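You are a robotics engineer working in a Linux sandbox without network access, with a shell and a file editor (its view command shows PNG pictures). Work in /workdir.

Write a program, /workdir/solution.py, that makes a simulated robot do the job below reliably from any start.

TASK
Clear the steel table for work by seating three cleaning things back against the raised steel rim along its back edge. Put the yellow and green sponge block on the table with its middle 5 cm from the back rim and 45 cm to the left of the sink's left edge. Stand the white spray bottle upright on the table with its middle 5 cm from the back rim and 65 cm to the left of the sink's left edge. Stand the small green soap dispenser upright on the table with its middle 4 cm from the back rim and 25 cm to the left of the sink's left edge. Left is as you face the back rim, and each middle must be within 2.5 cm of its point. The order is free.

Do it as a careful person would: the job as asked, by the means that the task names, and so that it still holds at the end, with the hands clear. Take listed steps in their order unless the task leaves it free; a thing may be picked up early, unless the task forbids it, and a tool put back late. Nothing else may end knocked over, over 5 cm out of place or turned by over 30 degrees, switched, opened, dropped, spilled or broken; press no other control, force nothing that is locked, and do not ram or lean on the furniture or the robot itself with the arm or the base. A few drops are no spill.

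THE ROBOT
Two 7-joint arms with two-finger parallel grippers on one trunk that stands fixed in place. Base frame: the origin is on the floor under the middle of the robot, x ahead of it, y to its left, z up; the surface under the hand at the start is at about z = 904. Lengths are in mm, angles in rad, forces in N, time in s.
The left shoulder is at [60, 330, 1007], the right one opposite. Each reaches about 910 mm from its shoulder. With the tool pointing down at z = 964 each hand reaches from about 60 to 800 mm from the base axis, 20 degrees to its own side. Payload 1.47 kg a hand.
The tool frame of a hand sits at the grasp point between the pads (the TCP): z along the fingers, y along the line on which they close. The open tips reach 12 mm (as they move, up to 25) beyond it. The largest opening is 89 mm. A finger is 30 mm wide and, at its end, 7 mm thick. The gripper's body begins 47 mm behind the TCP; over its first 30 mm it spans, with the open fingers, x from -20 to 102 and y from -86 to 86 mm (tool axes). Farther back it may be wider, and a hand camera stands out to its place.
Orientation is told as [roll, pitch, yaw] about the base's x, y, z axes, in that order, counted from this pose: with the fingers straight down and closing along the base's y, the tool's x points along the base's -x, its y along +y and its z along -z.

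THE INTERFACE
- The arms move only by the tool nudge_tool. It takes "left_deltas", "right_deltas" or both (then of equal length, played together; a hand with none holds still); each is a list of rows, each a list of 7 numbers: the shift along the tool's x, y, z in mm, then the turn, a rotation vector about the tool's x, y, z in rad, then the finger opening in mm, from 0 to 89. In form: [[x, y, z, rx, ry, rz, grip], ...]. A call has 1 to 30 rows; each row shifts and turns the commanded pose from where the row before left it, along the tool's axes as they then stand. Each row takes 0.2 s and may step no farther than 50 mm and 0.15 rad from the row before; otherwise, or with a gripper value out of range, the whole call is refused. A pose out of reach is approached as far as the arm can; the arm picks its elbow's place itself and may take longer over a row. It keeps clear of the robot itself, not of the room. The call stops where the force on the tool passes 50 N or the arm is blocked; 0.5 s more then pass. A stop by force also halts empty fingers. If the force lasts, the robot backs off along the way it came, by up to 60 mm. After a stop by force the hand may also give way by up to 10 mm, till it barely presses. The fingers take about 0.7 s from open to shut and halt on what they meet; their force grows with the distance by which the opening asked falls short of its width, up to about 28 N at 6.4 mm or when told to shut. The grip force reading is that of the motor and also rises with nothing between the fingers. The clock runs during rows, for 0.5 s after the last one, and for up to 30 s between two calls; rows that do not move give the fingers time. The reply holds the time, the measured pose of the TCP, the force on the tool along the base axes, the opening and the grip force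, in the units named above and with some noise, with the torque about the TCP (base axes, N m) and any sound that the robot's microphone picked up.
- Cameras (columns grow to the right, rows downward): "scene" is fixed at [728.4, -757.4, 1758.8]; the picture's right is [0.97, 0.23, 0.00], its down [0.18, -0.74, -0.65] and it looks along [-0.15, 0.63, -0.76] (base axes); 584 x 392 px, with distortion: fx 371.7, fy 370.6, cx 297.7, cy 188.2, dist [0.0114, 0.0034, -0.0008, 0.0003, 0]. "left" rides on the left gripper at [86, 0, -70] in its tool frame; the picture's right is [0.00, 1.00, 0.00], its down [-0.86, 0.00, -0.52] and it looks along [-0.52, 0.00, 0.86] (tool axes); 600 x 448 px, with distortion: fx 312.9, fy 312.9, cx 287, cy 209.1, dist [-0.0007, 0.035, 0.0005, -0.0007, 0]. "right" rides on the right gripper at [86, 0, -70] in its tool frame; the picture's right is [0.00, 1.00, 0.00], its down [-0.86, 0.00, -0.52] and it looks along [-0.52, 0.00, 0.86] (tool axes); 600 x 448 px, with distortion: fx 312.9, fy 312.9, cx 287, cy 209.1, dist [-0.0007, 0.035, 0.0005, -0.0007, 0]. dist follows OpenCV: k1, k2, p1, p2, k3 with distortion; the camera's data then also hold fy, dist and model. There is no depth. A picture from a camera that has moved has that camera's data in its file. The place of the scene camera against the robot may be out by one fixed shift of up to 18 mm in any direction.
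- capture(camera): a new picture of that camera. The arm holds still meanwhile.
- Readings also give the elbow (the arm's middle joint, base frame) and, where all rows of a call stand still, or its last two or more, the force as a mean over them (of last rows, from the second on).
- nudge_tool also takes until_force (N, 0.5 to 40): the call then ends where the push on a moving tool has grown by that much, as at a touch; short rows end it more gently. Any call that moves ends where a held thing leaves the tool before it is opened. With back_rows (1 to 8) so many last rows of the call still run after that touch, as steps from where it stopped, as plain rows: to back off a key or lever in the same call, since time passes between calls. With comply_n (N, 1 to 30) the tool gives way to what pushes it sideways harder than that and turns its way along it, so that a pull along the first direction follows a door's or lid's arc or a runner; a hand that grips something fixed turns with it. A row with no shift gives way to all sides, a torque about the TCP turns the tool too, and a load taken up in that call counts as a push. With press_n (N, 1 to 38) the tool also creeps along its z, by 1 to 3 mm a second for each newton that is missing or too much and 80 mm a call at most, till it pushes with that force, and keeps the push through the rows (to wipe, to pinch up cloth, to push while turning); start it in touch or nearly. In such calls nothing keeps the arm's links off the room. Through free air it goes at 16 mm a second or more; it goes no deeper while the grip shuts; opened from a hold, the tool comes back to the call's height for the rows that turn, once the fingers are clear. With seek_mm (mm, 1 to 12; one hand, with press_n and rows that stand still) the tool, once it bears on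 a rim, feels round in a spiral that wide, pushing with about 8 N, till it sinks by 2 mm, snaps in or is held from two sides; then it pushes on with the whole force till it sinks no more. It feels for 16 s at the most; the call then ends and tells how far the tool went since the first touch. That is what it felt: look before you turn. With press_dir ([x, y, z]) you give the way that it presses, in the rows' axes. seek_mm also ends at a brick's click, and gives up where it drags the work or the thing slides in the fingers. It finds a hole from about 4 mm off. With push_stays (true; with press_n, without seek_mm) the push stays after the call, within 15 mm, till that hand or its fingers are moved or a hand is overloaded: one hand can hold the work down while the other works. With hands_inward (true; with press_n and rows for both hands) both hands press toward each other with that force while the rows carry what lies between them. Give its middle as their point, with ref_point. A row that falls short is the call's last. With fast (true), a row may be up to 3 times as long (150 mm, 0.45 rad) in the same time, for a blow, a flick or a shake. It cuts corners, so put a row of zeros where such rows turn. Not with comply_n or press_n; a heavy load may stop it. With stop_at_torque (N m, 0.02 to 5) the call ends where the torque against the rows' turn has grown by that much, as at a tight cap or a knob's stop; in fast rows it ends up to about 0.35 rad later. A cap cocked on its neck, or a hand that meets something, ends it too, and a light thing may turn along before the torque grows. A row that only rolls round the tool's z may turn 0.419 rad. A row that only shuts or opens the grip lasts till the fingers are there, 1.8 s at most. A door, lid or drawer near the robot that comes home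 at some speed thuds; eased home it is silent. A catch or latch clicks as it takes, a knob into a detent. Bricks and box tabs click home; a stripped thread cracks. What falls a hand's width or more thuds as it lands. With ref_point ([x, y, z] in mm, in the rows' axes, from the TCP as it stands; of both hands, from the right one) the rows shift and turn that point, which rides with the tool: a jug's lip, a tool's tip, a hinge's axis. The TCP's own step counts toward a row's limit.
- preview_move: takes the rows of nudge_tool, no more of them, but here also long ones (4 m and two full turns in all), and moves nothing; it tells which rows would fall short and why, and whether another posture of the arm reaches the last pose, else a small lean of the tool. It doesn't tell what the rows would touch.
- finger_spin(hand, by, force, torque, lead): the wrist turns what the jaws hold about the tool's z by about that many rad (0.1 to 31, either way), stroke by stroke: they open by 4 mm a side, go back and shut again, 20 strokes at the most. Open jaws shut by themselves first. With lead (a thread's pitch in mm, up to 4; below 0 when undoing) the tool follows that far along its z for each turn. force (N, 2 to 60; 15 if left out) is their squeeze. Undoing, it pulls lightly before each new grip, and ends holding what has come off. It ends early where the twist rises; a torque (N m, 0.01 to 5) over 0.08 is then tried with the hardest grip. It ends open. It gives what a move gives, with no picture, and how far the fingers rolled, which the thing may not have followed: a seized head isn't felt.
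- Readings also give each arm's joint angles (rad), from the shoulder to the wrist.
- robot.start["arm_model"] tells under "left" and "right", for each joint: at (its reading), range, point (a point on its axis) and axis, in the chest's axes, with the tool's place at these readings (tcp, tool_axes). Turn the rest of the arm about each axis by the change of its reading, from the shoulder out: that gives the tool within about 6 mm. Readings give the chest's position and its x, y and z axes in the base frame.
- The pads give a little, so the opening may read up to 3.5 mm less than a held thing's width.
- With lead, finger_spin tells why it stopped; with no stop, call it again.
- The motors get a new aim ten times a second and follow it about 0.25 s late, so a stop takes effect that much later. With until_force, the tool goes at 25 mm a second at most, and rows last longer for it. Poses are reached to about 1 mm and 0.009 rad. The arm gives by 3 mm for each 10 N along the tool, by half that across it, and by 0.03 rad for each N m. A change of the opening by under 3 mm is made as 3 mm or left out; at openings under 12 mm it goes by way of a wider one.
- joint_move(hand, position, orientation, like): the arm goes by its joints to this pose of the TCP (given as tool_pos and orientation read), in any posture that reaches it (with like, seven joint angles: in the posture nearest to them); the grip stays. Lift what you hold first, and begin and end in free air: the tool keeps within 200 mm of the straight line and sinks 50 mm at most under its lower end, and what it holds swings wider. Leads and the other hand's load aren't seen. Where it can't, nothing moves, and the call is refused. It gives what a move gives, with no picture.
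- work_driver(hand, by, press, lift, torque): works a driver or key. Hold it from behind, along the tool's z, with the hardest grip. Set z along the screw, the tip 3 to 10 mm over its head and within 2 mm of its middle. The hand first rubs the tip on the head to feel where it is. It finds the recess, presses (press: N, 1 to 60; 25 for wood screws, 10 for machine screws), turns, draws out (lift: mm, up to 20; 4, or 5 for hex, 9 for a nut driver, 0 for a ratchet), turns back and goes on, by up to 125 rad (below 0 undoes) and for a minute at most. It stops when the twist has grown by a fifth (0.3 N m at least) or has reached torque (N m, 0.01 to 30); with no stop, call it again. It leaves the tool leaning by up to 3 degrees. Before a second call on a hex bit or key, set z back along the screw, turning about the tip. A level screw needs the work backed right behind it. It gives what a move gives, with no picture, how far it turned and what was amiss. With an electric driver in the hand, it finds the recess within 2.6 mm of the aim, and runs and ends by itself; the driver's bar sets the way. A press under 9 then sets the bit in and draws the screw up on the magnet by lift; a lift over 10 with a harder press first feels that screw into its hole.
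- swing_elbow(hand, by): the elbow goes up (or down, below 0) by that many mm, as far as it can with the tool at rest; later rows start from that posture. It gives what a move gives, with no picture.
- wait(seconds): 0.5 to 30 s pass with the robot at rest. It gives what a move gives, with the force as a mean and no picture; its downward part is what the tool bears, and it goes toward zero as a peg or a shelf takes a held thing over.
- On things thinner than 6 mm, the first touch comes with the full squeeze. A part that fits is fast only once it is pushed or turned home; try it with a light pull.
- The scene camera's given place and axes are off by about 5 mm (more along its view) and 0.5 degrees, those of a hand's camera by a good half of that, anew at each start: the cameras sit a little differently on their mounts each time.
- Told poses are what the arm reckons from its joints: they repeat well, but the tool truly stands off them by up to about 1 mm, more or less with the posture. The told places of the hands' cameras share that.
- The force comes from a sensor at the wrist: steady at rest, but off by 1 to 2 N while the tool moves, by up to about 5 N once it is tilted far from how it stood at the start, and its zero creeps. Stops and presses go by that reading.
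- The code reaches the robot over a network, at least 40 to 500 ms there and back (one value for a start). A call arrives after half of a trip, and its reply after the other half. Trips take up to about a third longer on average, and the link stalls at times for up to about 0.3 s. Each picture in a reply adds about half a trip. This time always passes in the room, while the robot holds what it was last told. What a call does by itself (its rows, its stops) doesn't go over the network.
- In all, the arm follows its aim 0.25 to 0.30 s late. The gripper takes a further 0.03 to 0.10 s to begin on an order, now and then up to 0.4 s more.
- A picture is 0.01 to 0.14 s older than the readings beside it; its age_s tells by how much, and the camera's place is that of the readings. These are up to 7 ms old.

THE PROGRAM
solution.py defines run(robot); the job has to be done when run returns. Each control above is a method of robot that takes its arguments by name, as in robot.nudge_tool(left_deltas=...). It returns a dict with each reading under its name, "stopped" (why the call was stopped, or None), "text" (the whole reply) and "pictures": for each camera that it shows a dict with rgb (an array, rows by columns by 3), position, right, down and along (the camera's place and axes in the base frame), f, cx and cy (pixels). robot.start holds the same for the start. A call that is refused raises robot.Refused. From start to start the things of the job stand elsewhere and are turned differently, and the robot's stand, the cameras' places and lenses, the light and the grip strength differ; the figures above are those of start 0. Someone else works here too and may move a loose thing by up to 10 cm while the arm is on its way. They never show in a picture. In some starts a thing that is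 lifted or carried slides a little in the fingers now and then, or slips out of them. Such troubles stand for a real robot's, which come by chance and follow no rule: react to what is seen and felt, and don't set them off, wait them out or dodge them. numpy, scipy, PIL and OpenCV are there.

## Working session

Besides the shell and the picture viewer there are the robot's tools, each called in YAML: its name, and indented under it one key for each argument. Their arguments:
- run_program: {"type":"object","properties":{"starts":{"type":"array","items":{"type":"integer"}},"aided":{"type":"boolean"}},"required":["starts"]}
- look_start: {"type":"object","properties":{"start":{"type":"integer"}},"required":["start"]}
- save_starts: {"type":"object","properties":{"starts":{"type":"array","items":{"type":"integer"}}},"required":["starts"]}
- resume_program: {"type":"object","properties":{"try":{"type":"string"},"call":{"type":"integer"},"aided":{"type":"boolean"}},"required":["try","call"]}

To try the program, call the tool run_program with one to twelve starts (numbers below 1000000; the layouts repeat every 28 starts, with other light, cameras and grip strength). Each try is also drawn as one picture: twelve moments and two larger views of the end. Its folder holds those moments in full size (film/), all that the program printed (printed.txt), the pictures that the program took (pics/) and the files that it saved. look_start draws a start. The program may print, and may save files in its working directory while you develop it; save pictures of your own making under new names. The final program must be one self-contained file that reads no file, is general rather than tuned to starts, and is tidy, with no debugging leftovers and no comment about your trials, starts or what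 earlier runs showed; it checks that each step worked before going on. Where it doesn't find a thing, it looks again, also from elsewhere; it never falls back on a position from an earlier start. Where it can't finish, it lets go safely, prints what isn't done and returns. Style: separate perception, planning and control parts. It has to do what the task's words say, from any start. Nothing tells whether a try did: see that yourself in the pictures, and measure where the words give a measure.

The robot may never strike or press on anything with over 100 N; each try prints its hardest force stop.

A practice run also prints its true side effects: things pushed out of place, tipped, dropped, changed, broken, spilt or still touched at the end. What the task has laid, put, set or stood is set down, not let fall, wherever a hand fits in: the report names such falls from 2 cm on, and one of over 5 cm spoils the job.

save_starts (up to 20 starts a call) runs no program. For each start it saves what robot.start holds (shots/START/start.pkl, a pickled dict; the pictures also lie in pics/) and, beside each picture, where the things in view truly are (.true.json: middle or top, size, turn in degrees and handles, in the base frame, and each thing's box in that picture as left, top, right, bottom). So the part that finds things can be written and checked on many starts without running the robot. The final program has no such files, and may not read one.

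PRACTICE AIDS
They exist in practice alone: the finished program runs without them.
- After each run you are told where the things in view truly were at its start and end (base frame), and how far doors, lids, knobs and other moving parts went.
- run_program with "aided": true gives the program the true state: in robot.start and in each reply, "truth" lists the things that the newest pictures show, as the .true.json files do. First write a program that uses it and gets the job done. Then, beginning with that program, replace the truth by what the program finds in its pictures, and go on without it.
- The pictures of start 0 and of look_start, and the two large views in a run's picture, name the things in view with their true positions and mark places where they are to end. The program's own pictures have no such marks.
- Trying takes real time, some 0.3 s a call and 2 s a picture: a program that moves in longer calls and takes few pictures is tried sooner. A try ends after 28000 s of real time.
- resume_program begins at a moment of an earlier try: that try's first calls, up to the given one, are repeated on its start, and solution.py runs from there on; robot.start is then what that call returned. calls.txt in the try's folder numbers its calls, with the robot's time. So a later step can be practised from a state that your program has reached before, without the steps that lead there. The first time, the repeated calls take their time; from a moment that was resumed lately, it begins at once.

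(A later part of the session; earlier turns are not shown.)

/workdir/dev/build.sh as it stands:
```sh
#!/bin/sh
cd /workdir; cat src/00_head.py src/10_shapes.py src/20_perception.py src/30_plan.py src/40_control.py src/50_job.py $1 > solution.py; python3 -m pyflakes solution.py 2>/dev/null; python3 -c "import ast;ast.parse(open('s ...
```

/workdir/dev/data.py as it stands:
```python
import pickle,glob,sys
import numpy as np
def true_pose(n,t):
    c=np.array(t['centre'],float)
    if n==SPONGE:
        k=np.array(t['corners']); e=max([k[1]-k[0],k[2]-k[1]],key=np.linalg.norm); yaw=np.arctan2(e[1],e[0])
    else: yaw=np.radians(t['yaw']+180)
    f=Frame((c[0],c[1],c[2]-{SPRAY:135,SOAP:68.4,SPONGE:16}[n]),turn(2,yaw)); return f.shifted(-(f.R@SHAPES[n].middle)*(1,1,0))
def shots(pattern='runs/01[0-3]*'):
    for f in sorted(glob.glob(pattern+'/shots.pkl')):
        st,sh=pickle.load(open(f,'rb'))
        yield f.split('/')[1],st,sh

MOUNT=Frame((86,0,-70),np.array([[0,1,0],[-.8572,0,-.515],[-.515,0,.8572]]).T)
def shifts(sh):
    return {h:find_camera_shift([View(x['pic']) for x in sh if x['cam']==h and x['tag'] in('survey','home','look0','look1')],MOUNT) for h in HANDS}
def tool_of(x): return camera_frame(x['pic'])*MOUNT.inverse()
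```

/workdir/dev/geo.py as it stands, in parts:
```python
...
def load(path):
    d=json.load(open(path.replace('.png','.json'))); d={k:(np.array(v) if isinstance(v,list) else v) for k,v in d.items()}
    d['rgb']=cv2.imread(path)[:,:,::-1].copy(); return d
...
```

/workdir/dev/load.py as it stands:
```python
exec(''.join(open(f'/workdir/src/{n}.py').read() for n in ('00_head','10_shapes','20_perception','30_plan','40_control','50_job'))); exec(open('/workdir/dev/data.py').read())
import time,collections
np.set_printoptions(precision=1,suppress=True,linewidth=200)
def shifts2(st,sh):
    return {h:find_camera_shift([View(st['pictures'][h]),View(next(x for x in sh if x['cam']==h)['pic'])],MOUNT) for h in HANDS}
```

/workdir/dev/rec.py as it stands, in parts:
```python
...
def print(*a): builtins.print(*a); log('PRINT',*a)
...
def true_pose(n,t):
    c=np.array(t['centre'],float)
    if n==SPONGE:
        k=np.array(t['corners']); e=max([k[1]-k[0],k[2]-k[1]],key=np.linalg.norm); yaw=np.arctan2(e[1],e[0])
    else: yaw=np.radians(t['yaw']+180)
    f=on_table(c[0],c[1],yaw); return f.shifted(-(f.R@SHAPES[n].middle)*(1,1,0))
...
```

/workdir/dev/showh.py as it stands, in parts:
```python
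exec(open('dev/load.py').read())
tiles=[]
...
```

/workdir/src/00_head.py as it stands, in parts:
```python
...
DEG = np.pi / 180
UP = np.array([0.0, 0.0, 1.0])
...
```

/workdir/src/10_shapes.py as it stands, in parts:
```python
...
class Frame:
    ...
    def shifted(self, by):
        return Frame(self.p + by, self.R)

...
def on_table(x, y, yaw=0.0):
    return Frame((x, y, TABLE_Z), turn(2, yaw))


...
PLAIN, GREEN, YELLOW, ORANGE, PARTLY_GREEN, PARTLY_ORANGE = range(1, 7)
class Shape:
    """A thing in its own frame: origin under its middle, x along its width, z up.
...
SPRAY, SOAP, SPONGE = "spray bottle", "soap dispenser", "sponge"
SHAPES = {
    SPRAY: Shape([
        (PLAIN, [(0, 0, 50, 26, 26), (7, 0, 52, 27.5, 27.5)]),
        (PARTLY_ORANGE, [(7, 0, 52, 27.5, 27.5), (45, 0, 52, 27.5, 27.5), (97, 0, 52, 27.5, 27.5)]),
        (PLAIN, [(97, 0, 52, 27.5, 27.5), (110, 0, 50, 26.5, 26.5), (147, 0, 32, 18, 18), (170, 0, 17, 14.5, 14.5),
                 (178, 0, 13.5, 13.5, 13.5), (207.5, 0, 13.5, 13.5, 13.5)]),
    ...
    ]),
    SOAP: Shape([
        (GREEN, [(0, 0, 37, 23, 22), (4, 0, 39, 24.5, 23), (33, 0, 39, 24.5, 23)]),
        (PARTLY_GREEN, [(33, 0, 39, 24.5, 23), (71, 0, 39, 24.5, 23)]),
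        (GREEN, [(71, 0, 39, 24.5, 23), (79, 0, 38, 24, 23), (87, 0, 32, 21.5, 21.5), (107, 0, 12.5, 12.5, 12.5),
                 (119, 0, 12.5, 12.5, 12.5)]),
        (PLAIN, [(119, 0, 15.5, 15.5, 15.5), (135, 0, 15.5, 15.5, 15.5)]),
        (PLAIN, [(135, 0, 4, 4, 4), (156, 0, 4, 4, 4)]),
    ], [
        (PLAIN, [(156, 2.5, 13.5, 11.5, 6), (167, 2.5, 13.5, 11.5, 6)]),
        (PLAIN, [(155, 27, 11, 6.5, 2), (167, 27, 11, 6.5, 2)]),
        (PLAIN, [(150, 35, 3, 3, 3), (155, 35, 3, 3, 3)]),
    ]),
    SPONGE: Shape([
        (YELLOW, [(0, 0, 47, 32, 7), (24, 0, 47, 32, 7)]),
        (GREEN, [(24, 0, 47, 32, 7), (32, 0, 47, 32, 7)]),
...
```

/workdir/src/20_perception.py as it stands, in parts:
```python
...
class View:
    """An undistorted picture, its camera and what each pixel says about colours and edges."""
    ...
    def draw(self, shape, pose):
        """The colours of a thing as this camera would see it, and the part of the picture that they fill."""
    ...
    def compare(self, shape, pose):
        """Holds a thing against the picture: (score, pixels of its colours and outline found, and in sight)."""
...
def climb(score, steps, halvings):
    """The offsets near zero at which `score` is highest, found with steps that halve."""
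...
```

View /workdir/v/a.png

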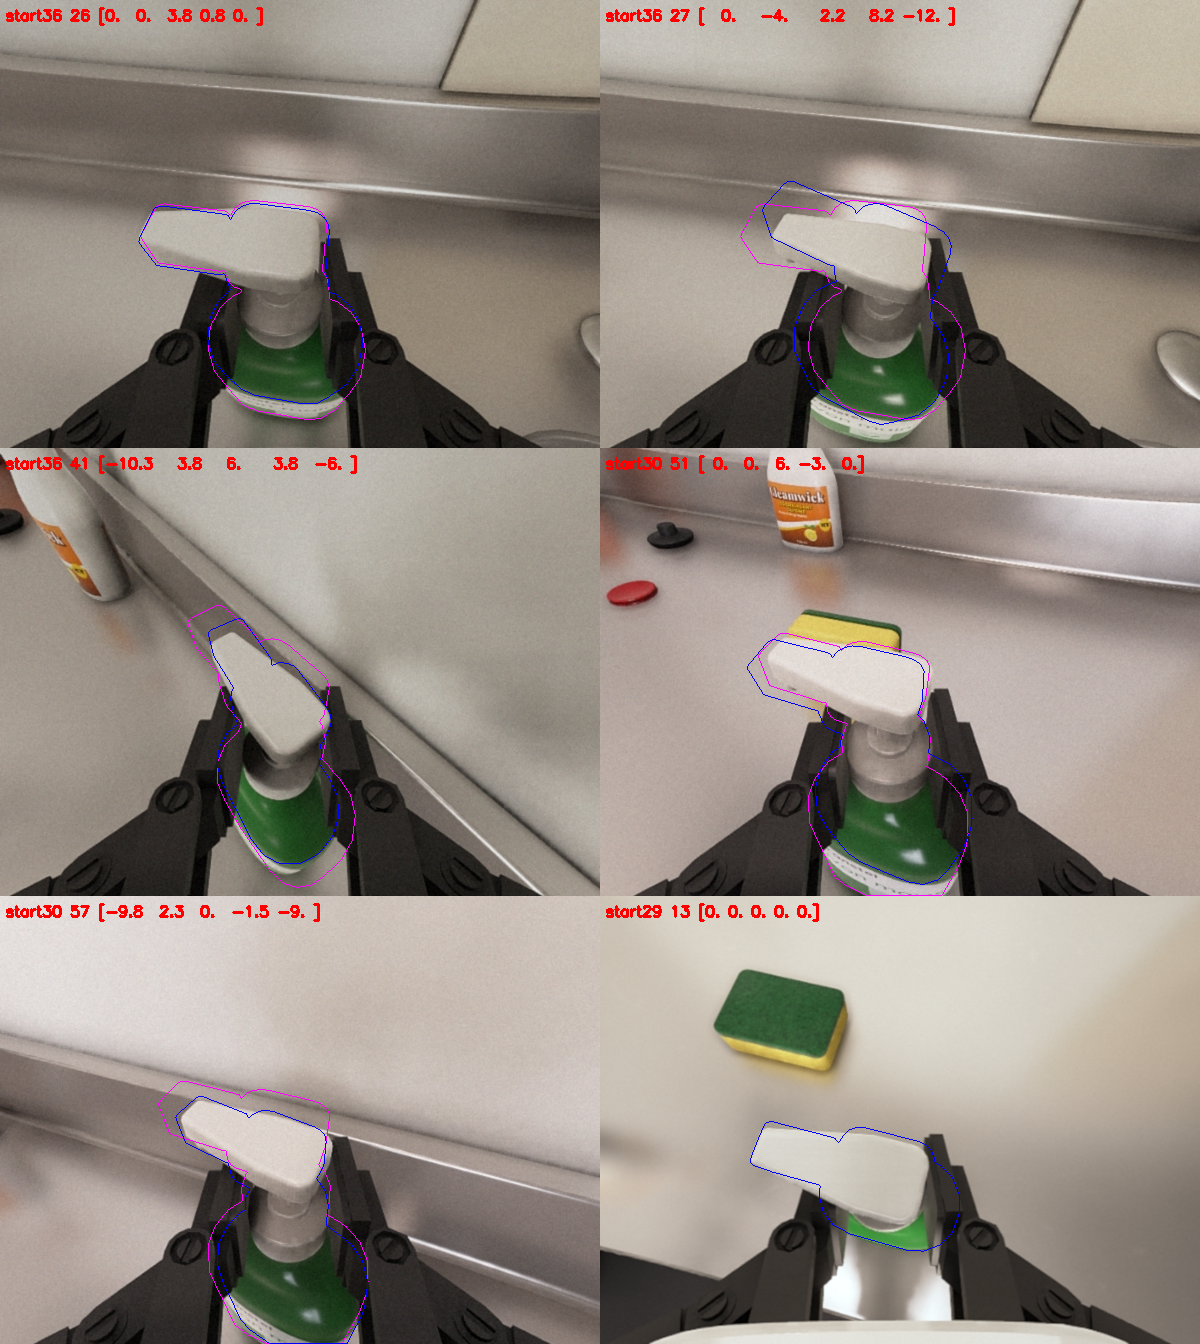

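```bash
cd /workdir && awk '/MOVE soap/{f=1} f' runs/016_start36/log.txt | grep "^    [0-9]" | cut -c1-130 | sed -n '6,22p;28,42p'; cat > /tmp/t.py <<'E'
exec(open('dev/load.py').read())
D=[]
for name,st,sh in shots('runs/01[56]*'):
    S=shifts2(st,sh)
    X=[x for x in sh if x['tag']=='take' and x.get('watch')==SOAP]
    for x in X:
        v=View(x['pic'],S[x['cam']]); P=true_pose(SOAP,x['truth'][SOAP]); D.append((v,P))
body=[(GREEN, [(0, 0, 37, 23, 22), (4, 0, 39, 24.5, 23), (33, 0, 39, 24.5, 23)]),
        (PARTLY_GREEN, [(33, 0, 39, 24.5, 23), (71, 0, 39, 24.5, 23)]),
        (GREEN, [(71, 0, 39, 24.5, 23), (79, 0, 38, 24, 23), (87, 0, 32, 21.5, 21.5), (107, 0, 12.5, 12.5, 12.5),(119, 0, 12.5, 12.5, 12.5)]),
        (PLAIN, [(119, 0, 15.5, 15.5, 15.5), (135, 0, 15.5, 15.5, 15.5)]),
        (PLAIN, [(135, 0, 4, 4, 4), (156, 0, 4, 4, 4)])]
p0=np.array([-11,12,25,38, 11.5,9.3,7, 156,156,156, 167,166,165, 4,2],float)
def mk(p):
    H=[]
    for k in range(3):
        x0,x1=p[k]-(3 if k else 0),p[k+1]; r=p[13] if k==0 else p[14] if k==2 else 2
        H.append((PLAIN,[(z,(x0+x1)/2,(x1-x0)/2,p[4+k],max(r,0)) for z in (p[7+k],p[10+k])]))
    return Shape(body,H)
offs=[np.zeros(4) for _ in D]
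def at(P,o): return on_table(*(P.p[:2]+o[:2]),P.yaw+o[3]).shifted(o[2]*UP)
p=p0
for it in range(2):
    s=mk(p)
    offs=[climb(lambda o:v.compare(s,at(P,o))[0]-10*np.sum((o/(1.5,1.5,1,DEG))**2),(1,1,1,DEG),2) for v,P in D]
    def sc(d):
        s=mk(p+d); return sum(v.compare(s,at(P,o))[0] for (v,P),o in zip(D,offs))
    d=climb(sc,[1]*15,2); print(sc(d*0),sc(d),p+d,np.mean(offs,0),np.std(offs,0)); p=p+d
print('old',sum(v.compare(SHAPES[SOAP],at(P,o))[0] for (v,P),o in zip(D,offs)),len(D))
tiles=[]
for (v,P),o in list(zip(D,offs))[1::2][:12]:
    im=np.repeat(np.clip(np.exp(v.shade)-20,0,255).astype(np.uint8)[...,None],3,2).copy(); d,w=v.draw(mk(p),at(P,o)); m=np.zeros(im.shape[:2],np.uint8); m[w]=d>0
    cv2.drawContours(im,cv2.findContours(m,cv2.RETR_LIST,cv2.CHAIN_APPROX_NONE)[0],-1,(0,0,255),1); tiles.append(im[130:400,130:430])
cv2.imwrite('v/a.png',np.vstack([np.hstack(tiles[k:k+4]) for k in range(0,12,4)]))
E
OMP_NUM_THREADS=1 python3 /tmp/t.py
```

```text
    130.3 r [642.8, -431.2, 1035.4] F [-0.6, 0.0, -0.2] g 30.4 20.2 ([652.0, -432.0, 973.0], -90.0, 0)
    132.8 r [644.2, -431.3, 1060.4] F [-0.3, 0.5, -3.1] g 30.8 20.1 ([648.0, -425.0, 986.0], -95.0, 8)
    135.6 r [673.8, -385.7, 1066.7] F [-0.4, 0.9, -3.4] g 30.8 20.6 ([677.0, -380.0, 993.0], -95.0, 9)
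    138.4 r [705.9, -340.6, 1065.5] F [-0.2, 0.6, -3.0] g 30.8 21.2 ([710.0, -334.0, 992.0], -94.0, 8)
    141.2 r [735.4, -292.7, 1067.1] F [-0.2, -0.1, -2.8] g 30.8 20.4 ([739.0, -287.0, 994.0], -93.0, 8)
    144.2 r [781.0, -292.2, 1065.7] F [-0.6, 0.6, -2.9] g 30.8 20.8 ([784.0, -286.0, 992.0], -93.0, 9)
    149.4 r [780.2, -292.4, 1048.9] F [-0.3, 0.9, -0.4] g 30.8 20.7 ([784.0, -286.0, 976.0], -93.0, 8) stopped in row 19 (right ha
    151.1 r [780.3, -292.5, 1048.4] F [-0.6, 0.6, -3.0] g 38.5 0.1 ([784.0, -283.0, 975.0], -95.0, 7)
    153.5 r [781.1, -293.3, 1035.2] F [-0.8, 1.5, -0.1] g 38.8 0.2 ([782.0, -284.0, 976.0], -95.0, 7)
    155.5 r [781.1, -292.3, 1034.8] F [-0.3, 1.7, -0.1] g 56.0 0.5 ([780.0, -279.0, 974.0], -95.0, 3)
    158.9 r [702.6, -306.9, 1063.9] F [-0.4, 0.8, -0.6] g 55.6 0.0 ([775.0, -275.0, 972.0], -89.0, 0)
    162.1 r [702.3, -307.3, 1244.0] F [-0.3, 0.4, -0.5] g 55.6 0.0 ([775.0, -275.0, 972.0], -89.0, 0)
    165.3 r [399.2, -298.4, 1413.2] F [-0.7, 0.8, -0.4] g 55.6 0.1 ([775.0, -275.0, 972.0], -89.0, 0)
    167.1 r [399.1, -298.6, 1413.3] F [-0.3, 0.5, -0.4] g 88.9 0.1 ([775.0, -275.0, 972.0], -89.0, 0)
    168.5 r [399.7, -297.4, 1414.3] F [-0.1, 0.6, -0.3] g 88.9 0.0 ([775.0, -275.0, 972.0], -89.0, 0)
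    173.9 r [718.6, -341.9, 1242.9] F [-0.6, 0.4, 0.1] g 65.5 0.1 ([775.0, -275.0, 972.0], -89.0, 0)
    175.9 r [718.3, -343.0, 1154.9] F [-0.2, 1.0, -0.1] g 65.5 0.0 ([775.0, -275.0, 972.0], -89.0, 0)
    193.4 r [738.8, -299.5, 1067.8] F [0.0, 0.6, -3.0] g 30.8 20.7 ([745.0, -287.0, 990.0], -91.0, 5)
    196.8 r [785.0, -299.4, 1073.8] F [-0.5, 0.9, -2.8] g 30.8 21.2 ([791.0, -287.0, 996.0], -90.0, 5)
    202.9 r [784.9, -299.6, 1052.4] F [-0.4, 0.5, 0.0] g 30.8 20.8 ([791.0, -287.0, 975.0], -90.0, 5) stopped in row 22 (right han
    204.7 r [784.9, -299.3, 1052.0] F [-0.5, 0.5, -0.6] g 38.8 0.2 ([791.0, -283.0, 973.0], -90.0, 2)
    207.4 r [784.4, -300.0, 1035.0] F [-0.6, 0.8, 0.3] g 38.8 0.4 ([793.0, -282.0, 973.0], -90.0, 3)
    209.8 r [784.3, -300.0, 1036.0] F [-0.4, 0.7, 0.3] g 56.0 0.1 ([789.0, -281.0, 972.0], -90.0, 0)
    213.2 r [733.9, -361.2, 1065.2] F [-0.4, 0.8, 0.2] g 56.0 0.0 ([789.0, -281.0, 972.0], -90.0, 0)
    216.2 r [734.2, -361.3, 1243.4] F [-0.1, 1.1, 0.0] g 56.0 0.1 ([789.0, -281.0, 972.0], -90.0, 0)
    219.6 r [399.4, -295.7, 1414.4] F [-0.4, 0.7, -0.5] g 56.0 0.1 ([789.0, -281.0, 972.0], -90.0, 0)
    221.3 r [399.4, -295.5, 1414.3] F [-0.5, 0.4, -0.6] g 88.9 0.0 ([789.0, -281.0, 972.0], -90.0, 0)
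    222.4 r [399.8, -297.1, 1414.3] F [-0.3, 0.7, -0.2] g 88.9 0.1 ([789.0, -281.0, 972.0], -90.0, 0)
    227.6 r [359.8, 34.3, 1243.2] F [-0.2, 0.4, 0.1] g 88.9 0.0 ([360.0, 94.0, 920.0], None, None)
    230.0 r [361.0, 34.7, 1162.7] F [-0.5, 0.6, -0.2] g 88.9 0.1 ([360.0, 94.0, 920.0], None, None)
    231.9 r [361.9, 34.7, 1083.2] F [-0.3, 0.3, 0.3] g 88.9 0.0 ([360.0, 94.0, 920.0], None, None)
    233.9 r [361.2, 33.5, 1001.5] F [-0.2, 0.5, -0.2] g 88.9 0.1 ([360.0, 94.0, 920.0], None, None)
278190.9 281962.8 [-11.   13.   22.5  38.5  10.5   9.3   7.  157.  158.  157.5 167.  165.5 165.5   4.    5. ] [ 0.3  0.9 -1.8 -0. ] [0.5 0.8 1.4 0. ]
282899.34 283258.66 [-11.   13.5  22.   38.5  10.5   9.3   7.  157.  158.5 158.5 166.5 165.5 165.5   4.5   5. ] [ 0.1  0.7 -1.3 -0. ] [0.5 0.7 0.8 0. ]
old 275485.62 34
```

View /workdir/v/a.png

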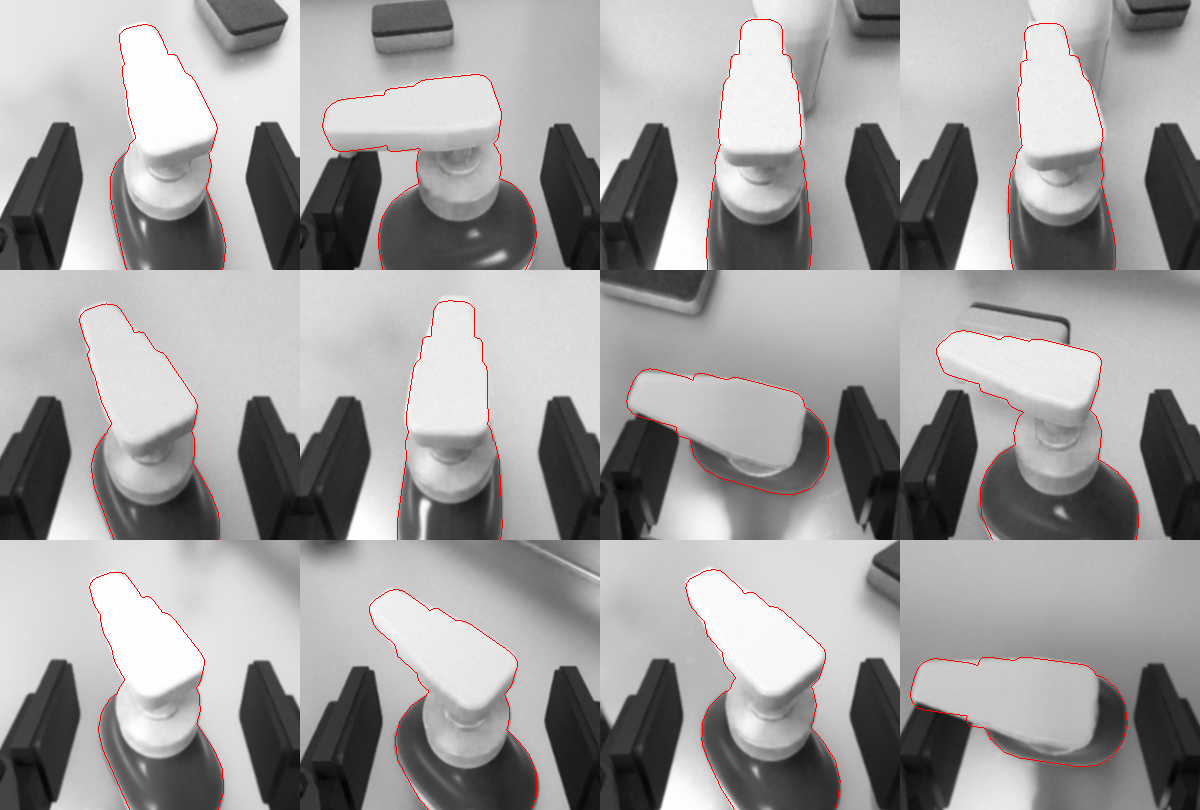

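```bash
cd /workdir && cat > /tmp/t.py <<'E'
exec(open('dev/load.py').read())
D=[]
for name,st,sh in shots('runs/01[56]*'):
    S=shifts2(st,sh)
    X=[x for p,x in zip(sh,sh[1:]) if x.get('watch')==SOAP and (x['tag']=='take' or (x['tag']=='carry' and p['tag']=='take') or x['tag']=='let_go' and x['truth'][SOAP]['tilt']==0)]
    for x in X:
        v=View(x['pic'],S[x['cam']],2); P=true_pose(SOAP,x['truth'][SOAP]); D.append((v,P))
p0=np.array([39,24.5,23, 33,71, 79,38,24, 87,32,21.5, 107,12.5, 119,135,15.5, -11,13.5,22,38.5, 10.5,9.3,7, 156,165.5,157.5,164.5, 97,23,17],float)
def mk(p):
    a,b,r=p[:3]; r=min(r,b)
    body=[(GREEN, [(0, 0, a-2, b-1.5, r-1.5), (4, 0, a,b,r), (p[3], 0, a,b,r)]),
        (PARTLY_GREEN, [(p[3], 0, a,b,r), (p[4], 0, a,b,r)]),
        (GREEN, [(p[4], 0, a,b,r), (p[5], 0, p[6], p[7], min(r,p[7])), (p[8], 0, p[9], p[10], p[10]), (p[27],0,p[28],p[29],p[29]),(p[11], 0, *[p[12]]*3),(p[13], 0, *[p[12]]*3)]),
        (PLAIN, [(p[13], 0, *[p[15]]*3), (p[14], 0, *[p[15]]*3)]),
        (PLAIN, [(p[14], 0, 4, 4, 4), (p[23], 0, 4, 4, 4)])]
    H=[]
    for k in range(3):
        x0,x1=p[16+k]-(3 if k else 0),p[17+k]; r=(4.5,2,5)[k]
        H.append((PLAIN,[(z,(x0+x1)/2,(x1-x0)/2,p[20+k],r) for z in (p[23:25] if k==0 else p[25:27])]))
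    return Shape(body,H)
def at(P,o): return on_table(*(P.p[:2]+o[:2]),P.yaw+o[3]).shifted(o[2]*UP)
p=p0
for it in range(3):
    s=mk(p)
    offs=[climb(lambda o:v.compare(s,at(P,o))[0]-10*np.sum((o/(1.5,1.5,.7,DEG))**2),(1,1,1,DEG),2) for v,P in D]
    def sc(d):
        s=mk(p+d); return sum(v.compare(s,at(P,o))[0] for (v,P),o in zip(D,offs))-3*np.sum((p+d-p0)**2)
    d=climb(sc,[1]*len(p),2); print(sc(d*0),sc(d),p+d,np.mean(offs,0),np.std(offs,0),flush=True); p=p+d
print('old',sum(v.compare(SHAPES[SOAP],at(P,o))[0] for (v,P),o in zip(D,offs)),len(D))
E
time OMP_NUM_THREADS=1 python3 /tmp/t.py
```

```text
138554.1875 141445.203125 [ 39.   24.   24.   23.   71.   79.   38.   23.   86.   32.   19.5 107.5  12.5 119.  133.5  15.5 -11.   13.5  22.   38.5  10.5   9.3   7.  157.  165.5 158.  164.5  97.   22.   17. ] [ 0.1  0.7 -0.2 -0. ] [0.5 0.7 0.4 0. ]
141991.5 142217.859375 [ 39.   24.   24.   19.   71.   79.   38.   23.   86.   31.5  20.  107.   12.5 119.  133.   15.5 -11.   13.5  22.   38.5  10.5   9.3   7.  157.  165.5 158.  164.5  97.   22.   17. ] [ 0.   0.6  0.  -0. ] [0.5 0.7 0.3 0. ]
142273.390625 142274.921875 [ 39.   24.   24.   18.5  71.5  79.   38.   23.   86.5  31.5  20.  107.   12.5 119.  133.   15.5 -11.   13.5  22.   38.5  10.5   9.3   7.  157.  165.5 158.  164.5  97.   22.   17. ] [ 0.1  0.6  0.  -0. ] [0.5 0.7 0.3 0. ]
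old 131711.12 68
real	0m58.430s
user	0m55.633s
sys	0m1.128s
```

```bash
cd /workdir && python3 - <<'E'
p='src/10_shapes.py'; s=open(p).read()
i=s.index('    SOAP: Shape(['); j=s.index('    SPONGE: Shape([')
s=s[:i]+'''    SOAP: Shape([
        (GREEN, [(0, 0, 37, 22.5, 22.5), (4, 0, 39, 24, 24), (19, 0, 39, 24, 24)]),
        (PARTLY_GREEN, [(19, 0, 39, 24, 24), (71, 0, 39, 24, 24)]),
        (GREEN, [(71, 0, 39, 24, 24), (79, 0, 38, 23, 23), (86.5, 0, 31.5, 20, 20), (107, 0, 12.5, 12.5, 12.5),
                 (119, 0, 12.5, 12.5, 12.5)]),
        (PLAIN, [(119, 0, 15.5, 15.5, 15.5), (133, 0, 15.5, 15.5, 15.5)]),
        (PLAIN, [(133, 0, 4, 4, 4), (157, 0, 4, 4, 4)]),
    ], [
        (PLAIN, [(157, 1, 12, 10.5, 4.5), (165.5, 1, 12, 10.5, 4.5)]),
        (PLAIN, [(157, 16, 6, 9.3, 2), (164.5, 16, 6, 9.3, 2)]),
        (PLAIN, [(157, 29, 9.5, 7, 5), (164.5, 29, 9.5, 7, 5)]),
        (PLAIN, [(151, 33, 3, 3, 3), (157, 33, 3, 3, 3)]),
    ]),
'''+s[j:]
open(p,'w').write(s)
E
(OMP_NUM_THREADS=1 python3 dev/th.py 'runs/016_start3[0-4]' > /tmp/a.txt & OMP_NUM_THREADS=1 python3 dev/th.py 'runs/016_start[23][5-9]' > /tmp/b.txt; wait; cat /tmp/a.txt /tmp/b.txt | grep soa); OMP_NUM_THREADS=1 python3 dev/showh.py 016_start36:26,27,41 016_start30:51,57 016_start29:13
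```

```text
016_start30 56 soa true shift [-4.1  0.7  1. ] tilt 0 | slip [-5.8  3.3 -1.5  0.  -3. ] err [-2.3 -0.7  0.6] tilt 1.1 fit 0.90
016_start30 57 soa true shift [-9.2  0.3  1.8] tilt 1 | slip [-9.8  3.3 -1.5  0.  -4.5] err [-1.2 -0.3 -0.3] tilt 0.8 fit 0.92
016_start30 58 soa true shift [-9.3 -0.3  2.6] tilt 0 | slip [-9.8  3.3 -1.5 -0.8 -4.5] err [-1.1  1.2 -1.1] tilt 1.6 fit 0.89
('soap dispenser', 'first') 5 mean [-0.2  0.4 -0.1 -0.5 -0.6] sd [0.7 0.8 0.6 0.6 0.7] max [1.  2.  0.8 1.5 1.5]
('soap dispenser', 'rel') 38 mean [-0.5 -0.1  0.3  0.1 -0.5] sd [0.7 0.2 0.4 0.5 1.5] max [3.  0.8 1.5 0.8 4.5]
016_start36 27 soa true shift [-12.6  -7.9  -0.2] tilt 8 | slip [ 3.  -4.  -3.  10.5 -1.5] err [14.9 -2.2 -6.6] tilt 9.9 fit 0.85
016_start36 28 soa true shift [-12.3  -7.5  -0.1] tilt 9 | slip [-4.   0.  -3.   7.5  0. ] err [ 7.1 -0.7 -3.1] tilt 7.7 fit 0.89
016_start36 29 soa true shift [-12.7  -7.2  -0.6] tilt 8 | slip [-8.7  3.5 -3.8  7.5 -3. ] err [ 2.3 -1.6 -0.3] tilt 8.0 fit 0.93
016_start36 30 soa true shift [-11.9  -7.8  -0.2] tilt 8 | slip [-8.7  3.5 -3.8  8.3 -3. ] err [ 1.6 -2.  -0.7] tilt 8.3 fit 0.92
016_start36 31 soa true shift [-11.3  -7.3  -0.7] tilt 9 | slip [-8.7  3.5 -3.8  8.3 -3. ] err [ 0.9 -2.4 -0.2] tilt 8.8 fit 0.91
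016_start36 41 soa true shift [-12.9  -4.7  10.1] tilt 5 | slip [-16.    8.    2.3   4.5   0. ] err [-1.4 -0.9  0.8] tilt 5.0 fit 0.95
016_start36 42 soa true shift [-12.5  -4.2  10.2] tilt 5 | slip [-16.    8.    2.3   4.5   0. ] err [-1.8 -1.4  0.7] tilt 4.9 fit 0.94
016_start36 43 soa true shift [-12.6  -4.7  10.2] tilt 5 | slip [-16.    8.    2.3   4.5   0. ] err [-1.7 -1.   0.6] tilt 4.5 fit 0.95
('soap dispenser', 'first') 10 mean [-0.   0.5  0.4  0.2  0.3] sd [1.1 0.9 0.5 0.8 0.9] max [2.  2.6 1.5 1.5 3. ]
('soap dispenser', 'rel') 48 mean [-0.4  0.1 -0.1 -0.2 -0.6] sd [1.  0.3 0.2 0.4 1.1] max [3.  1.  0.8 1.5 3. ]
```

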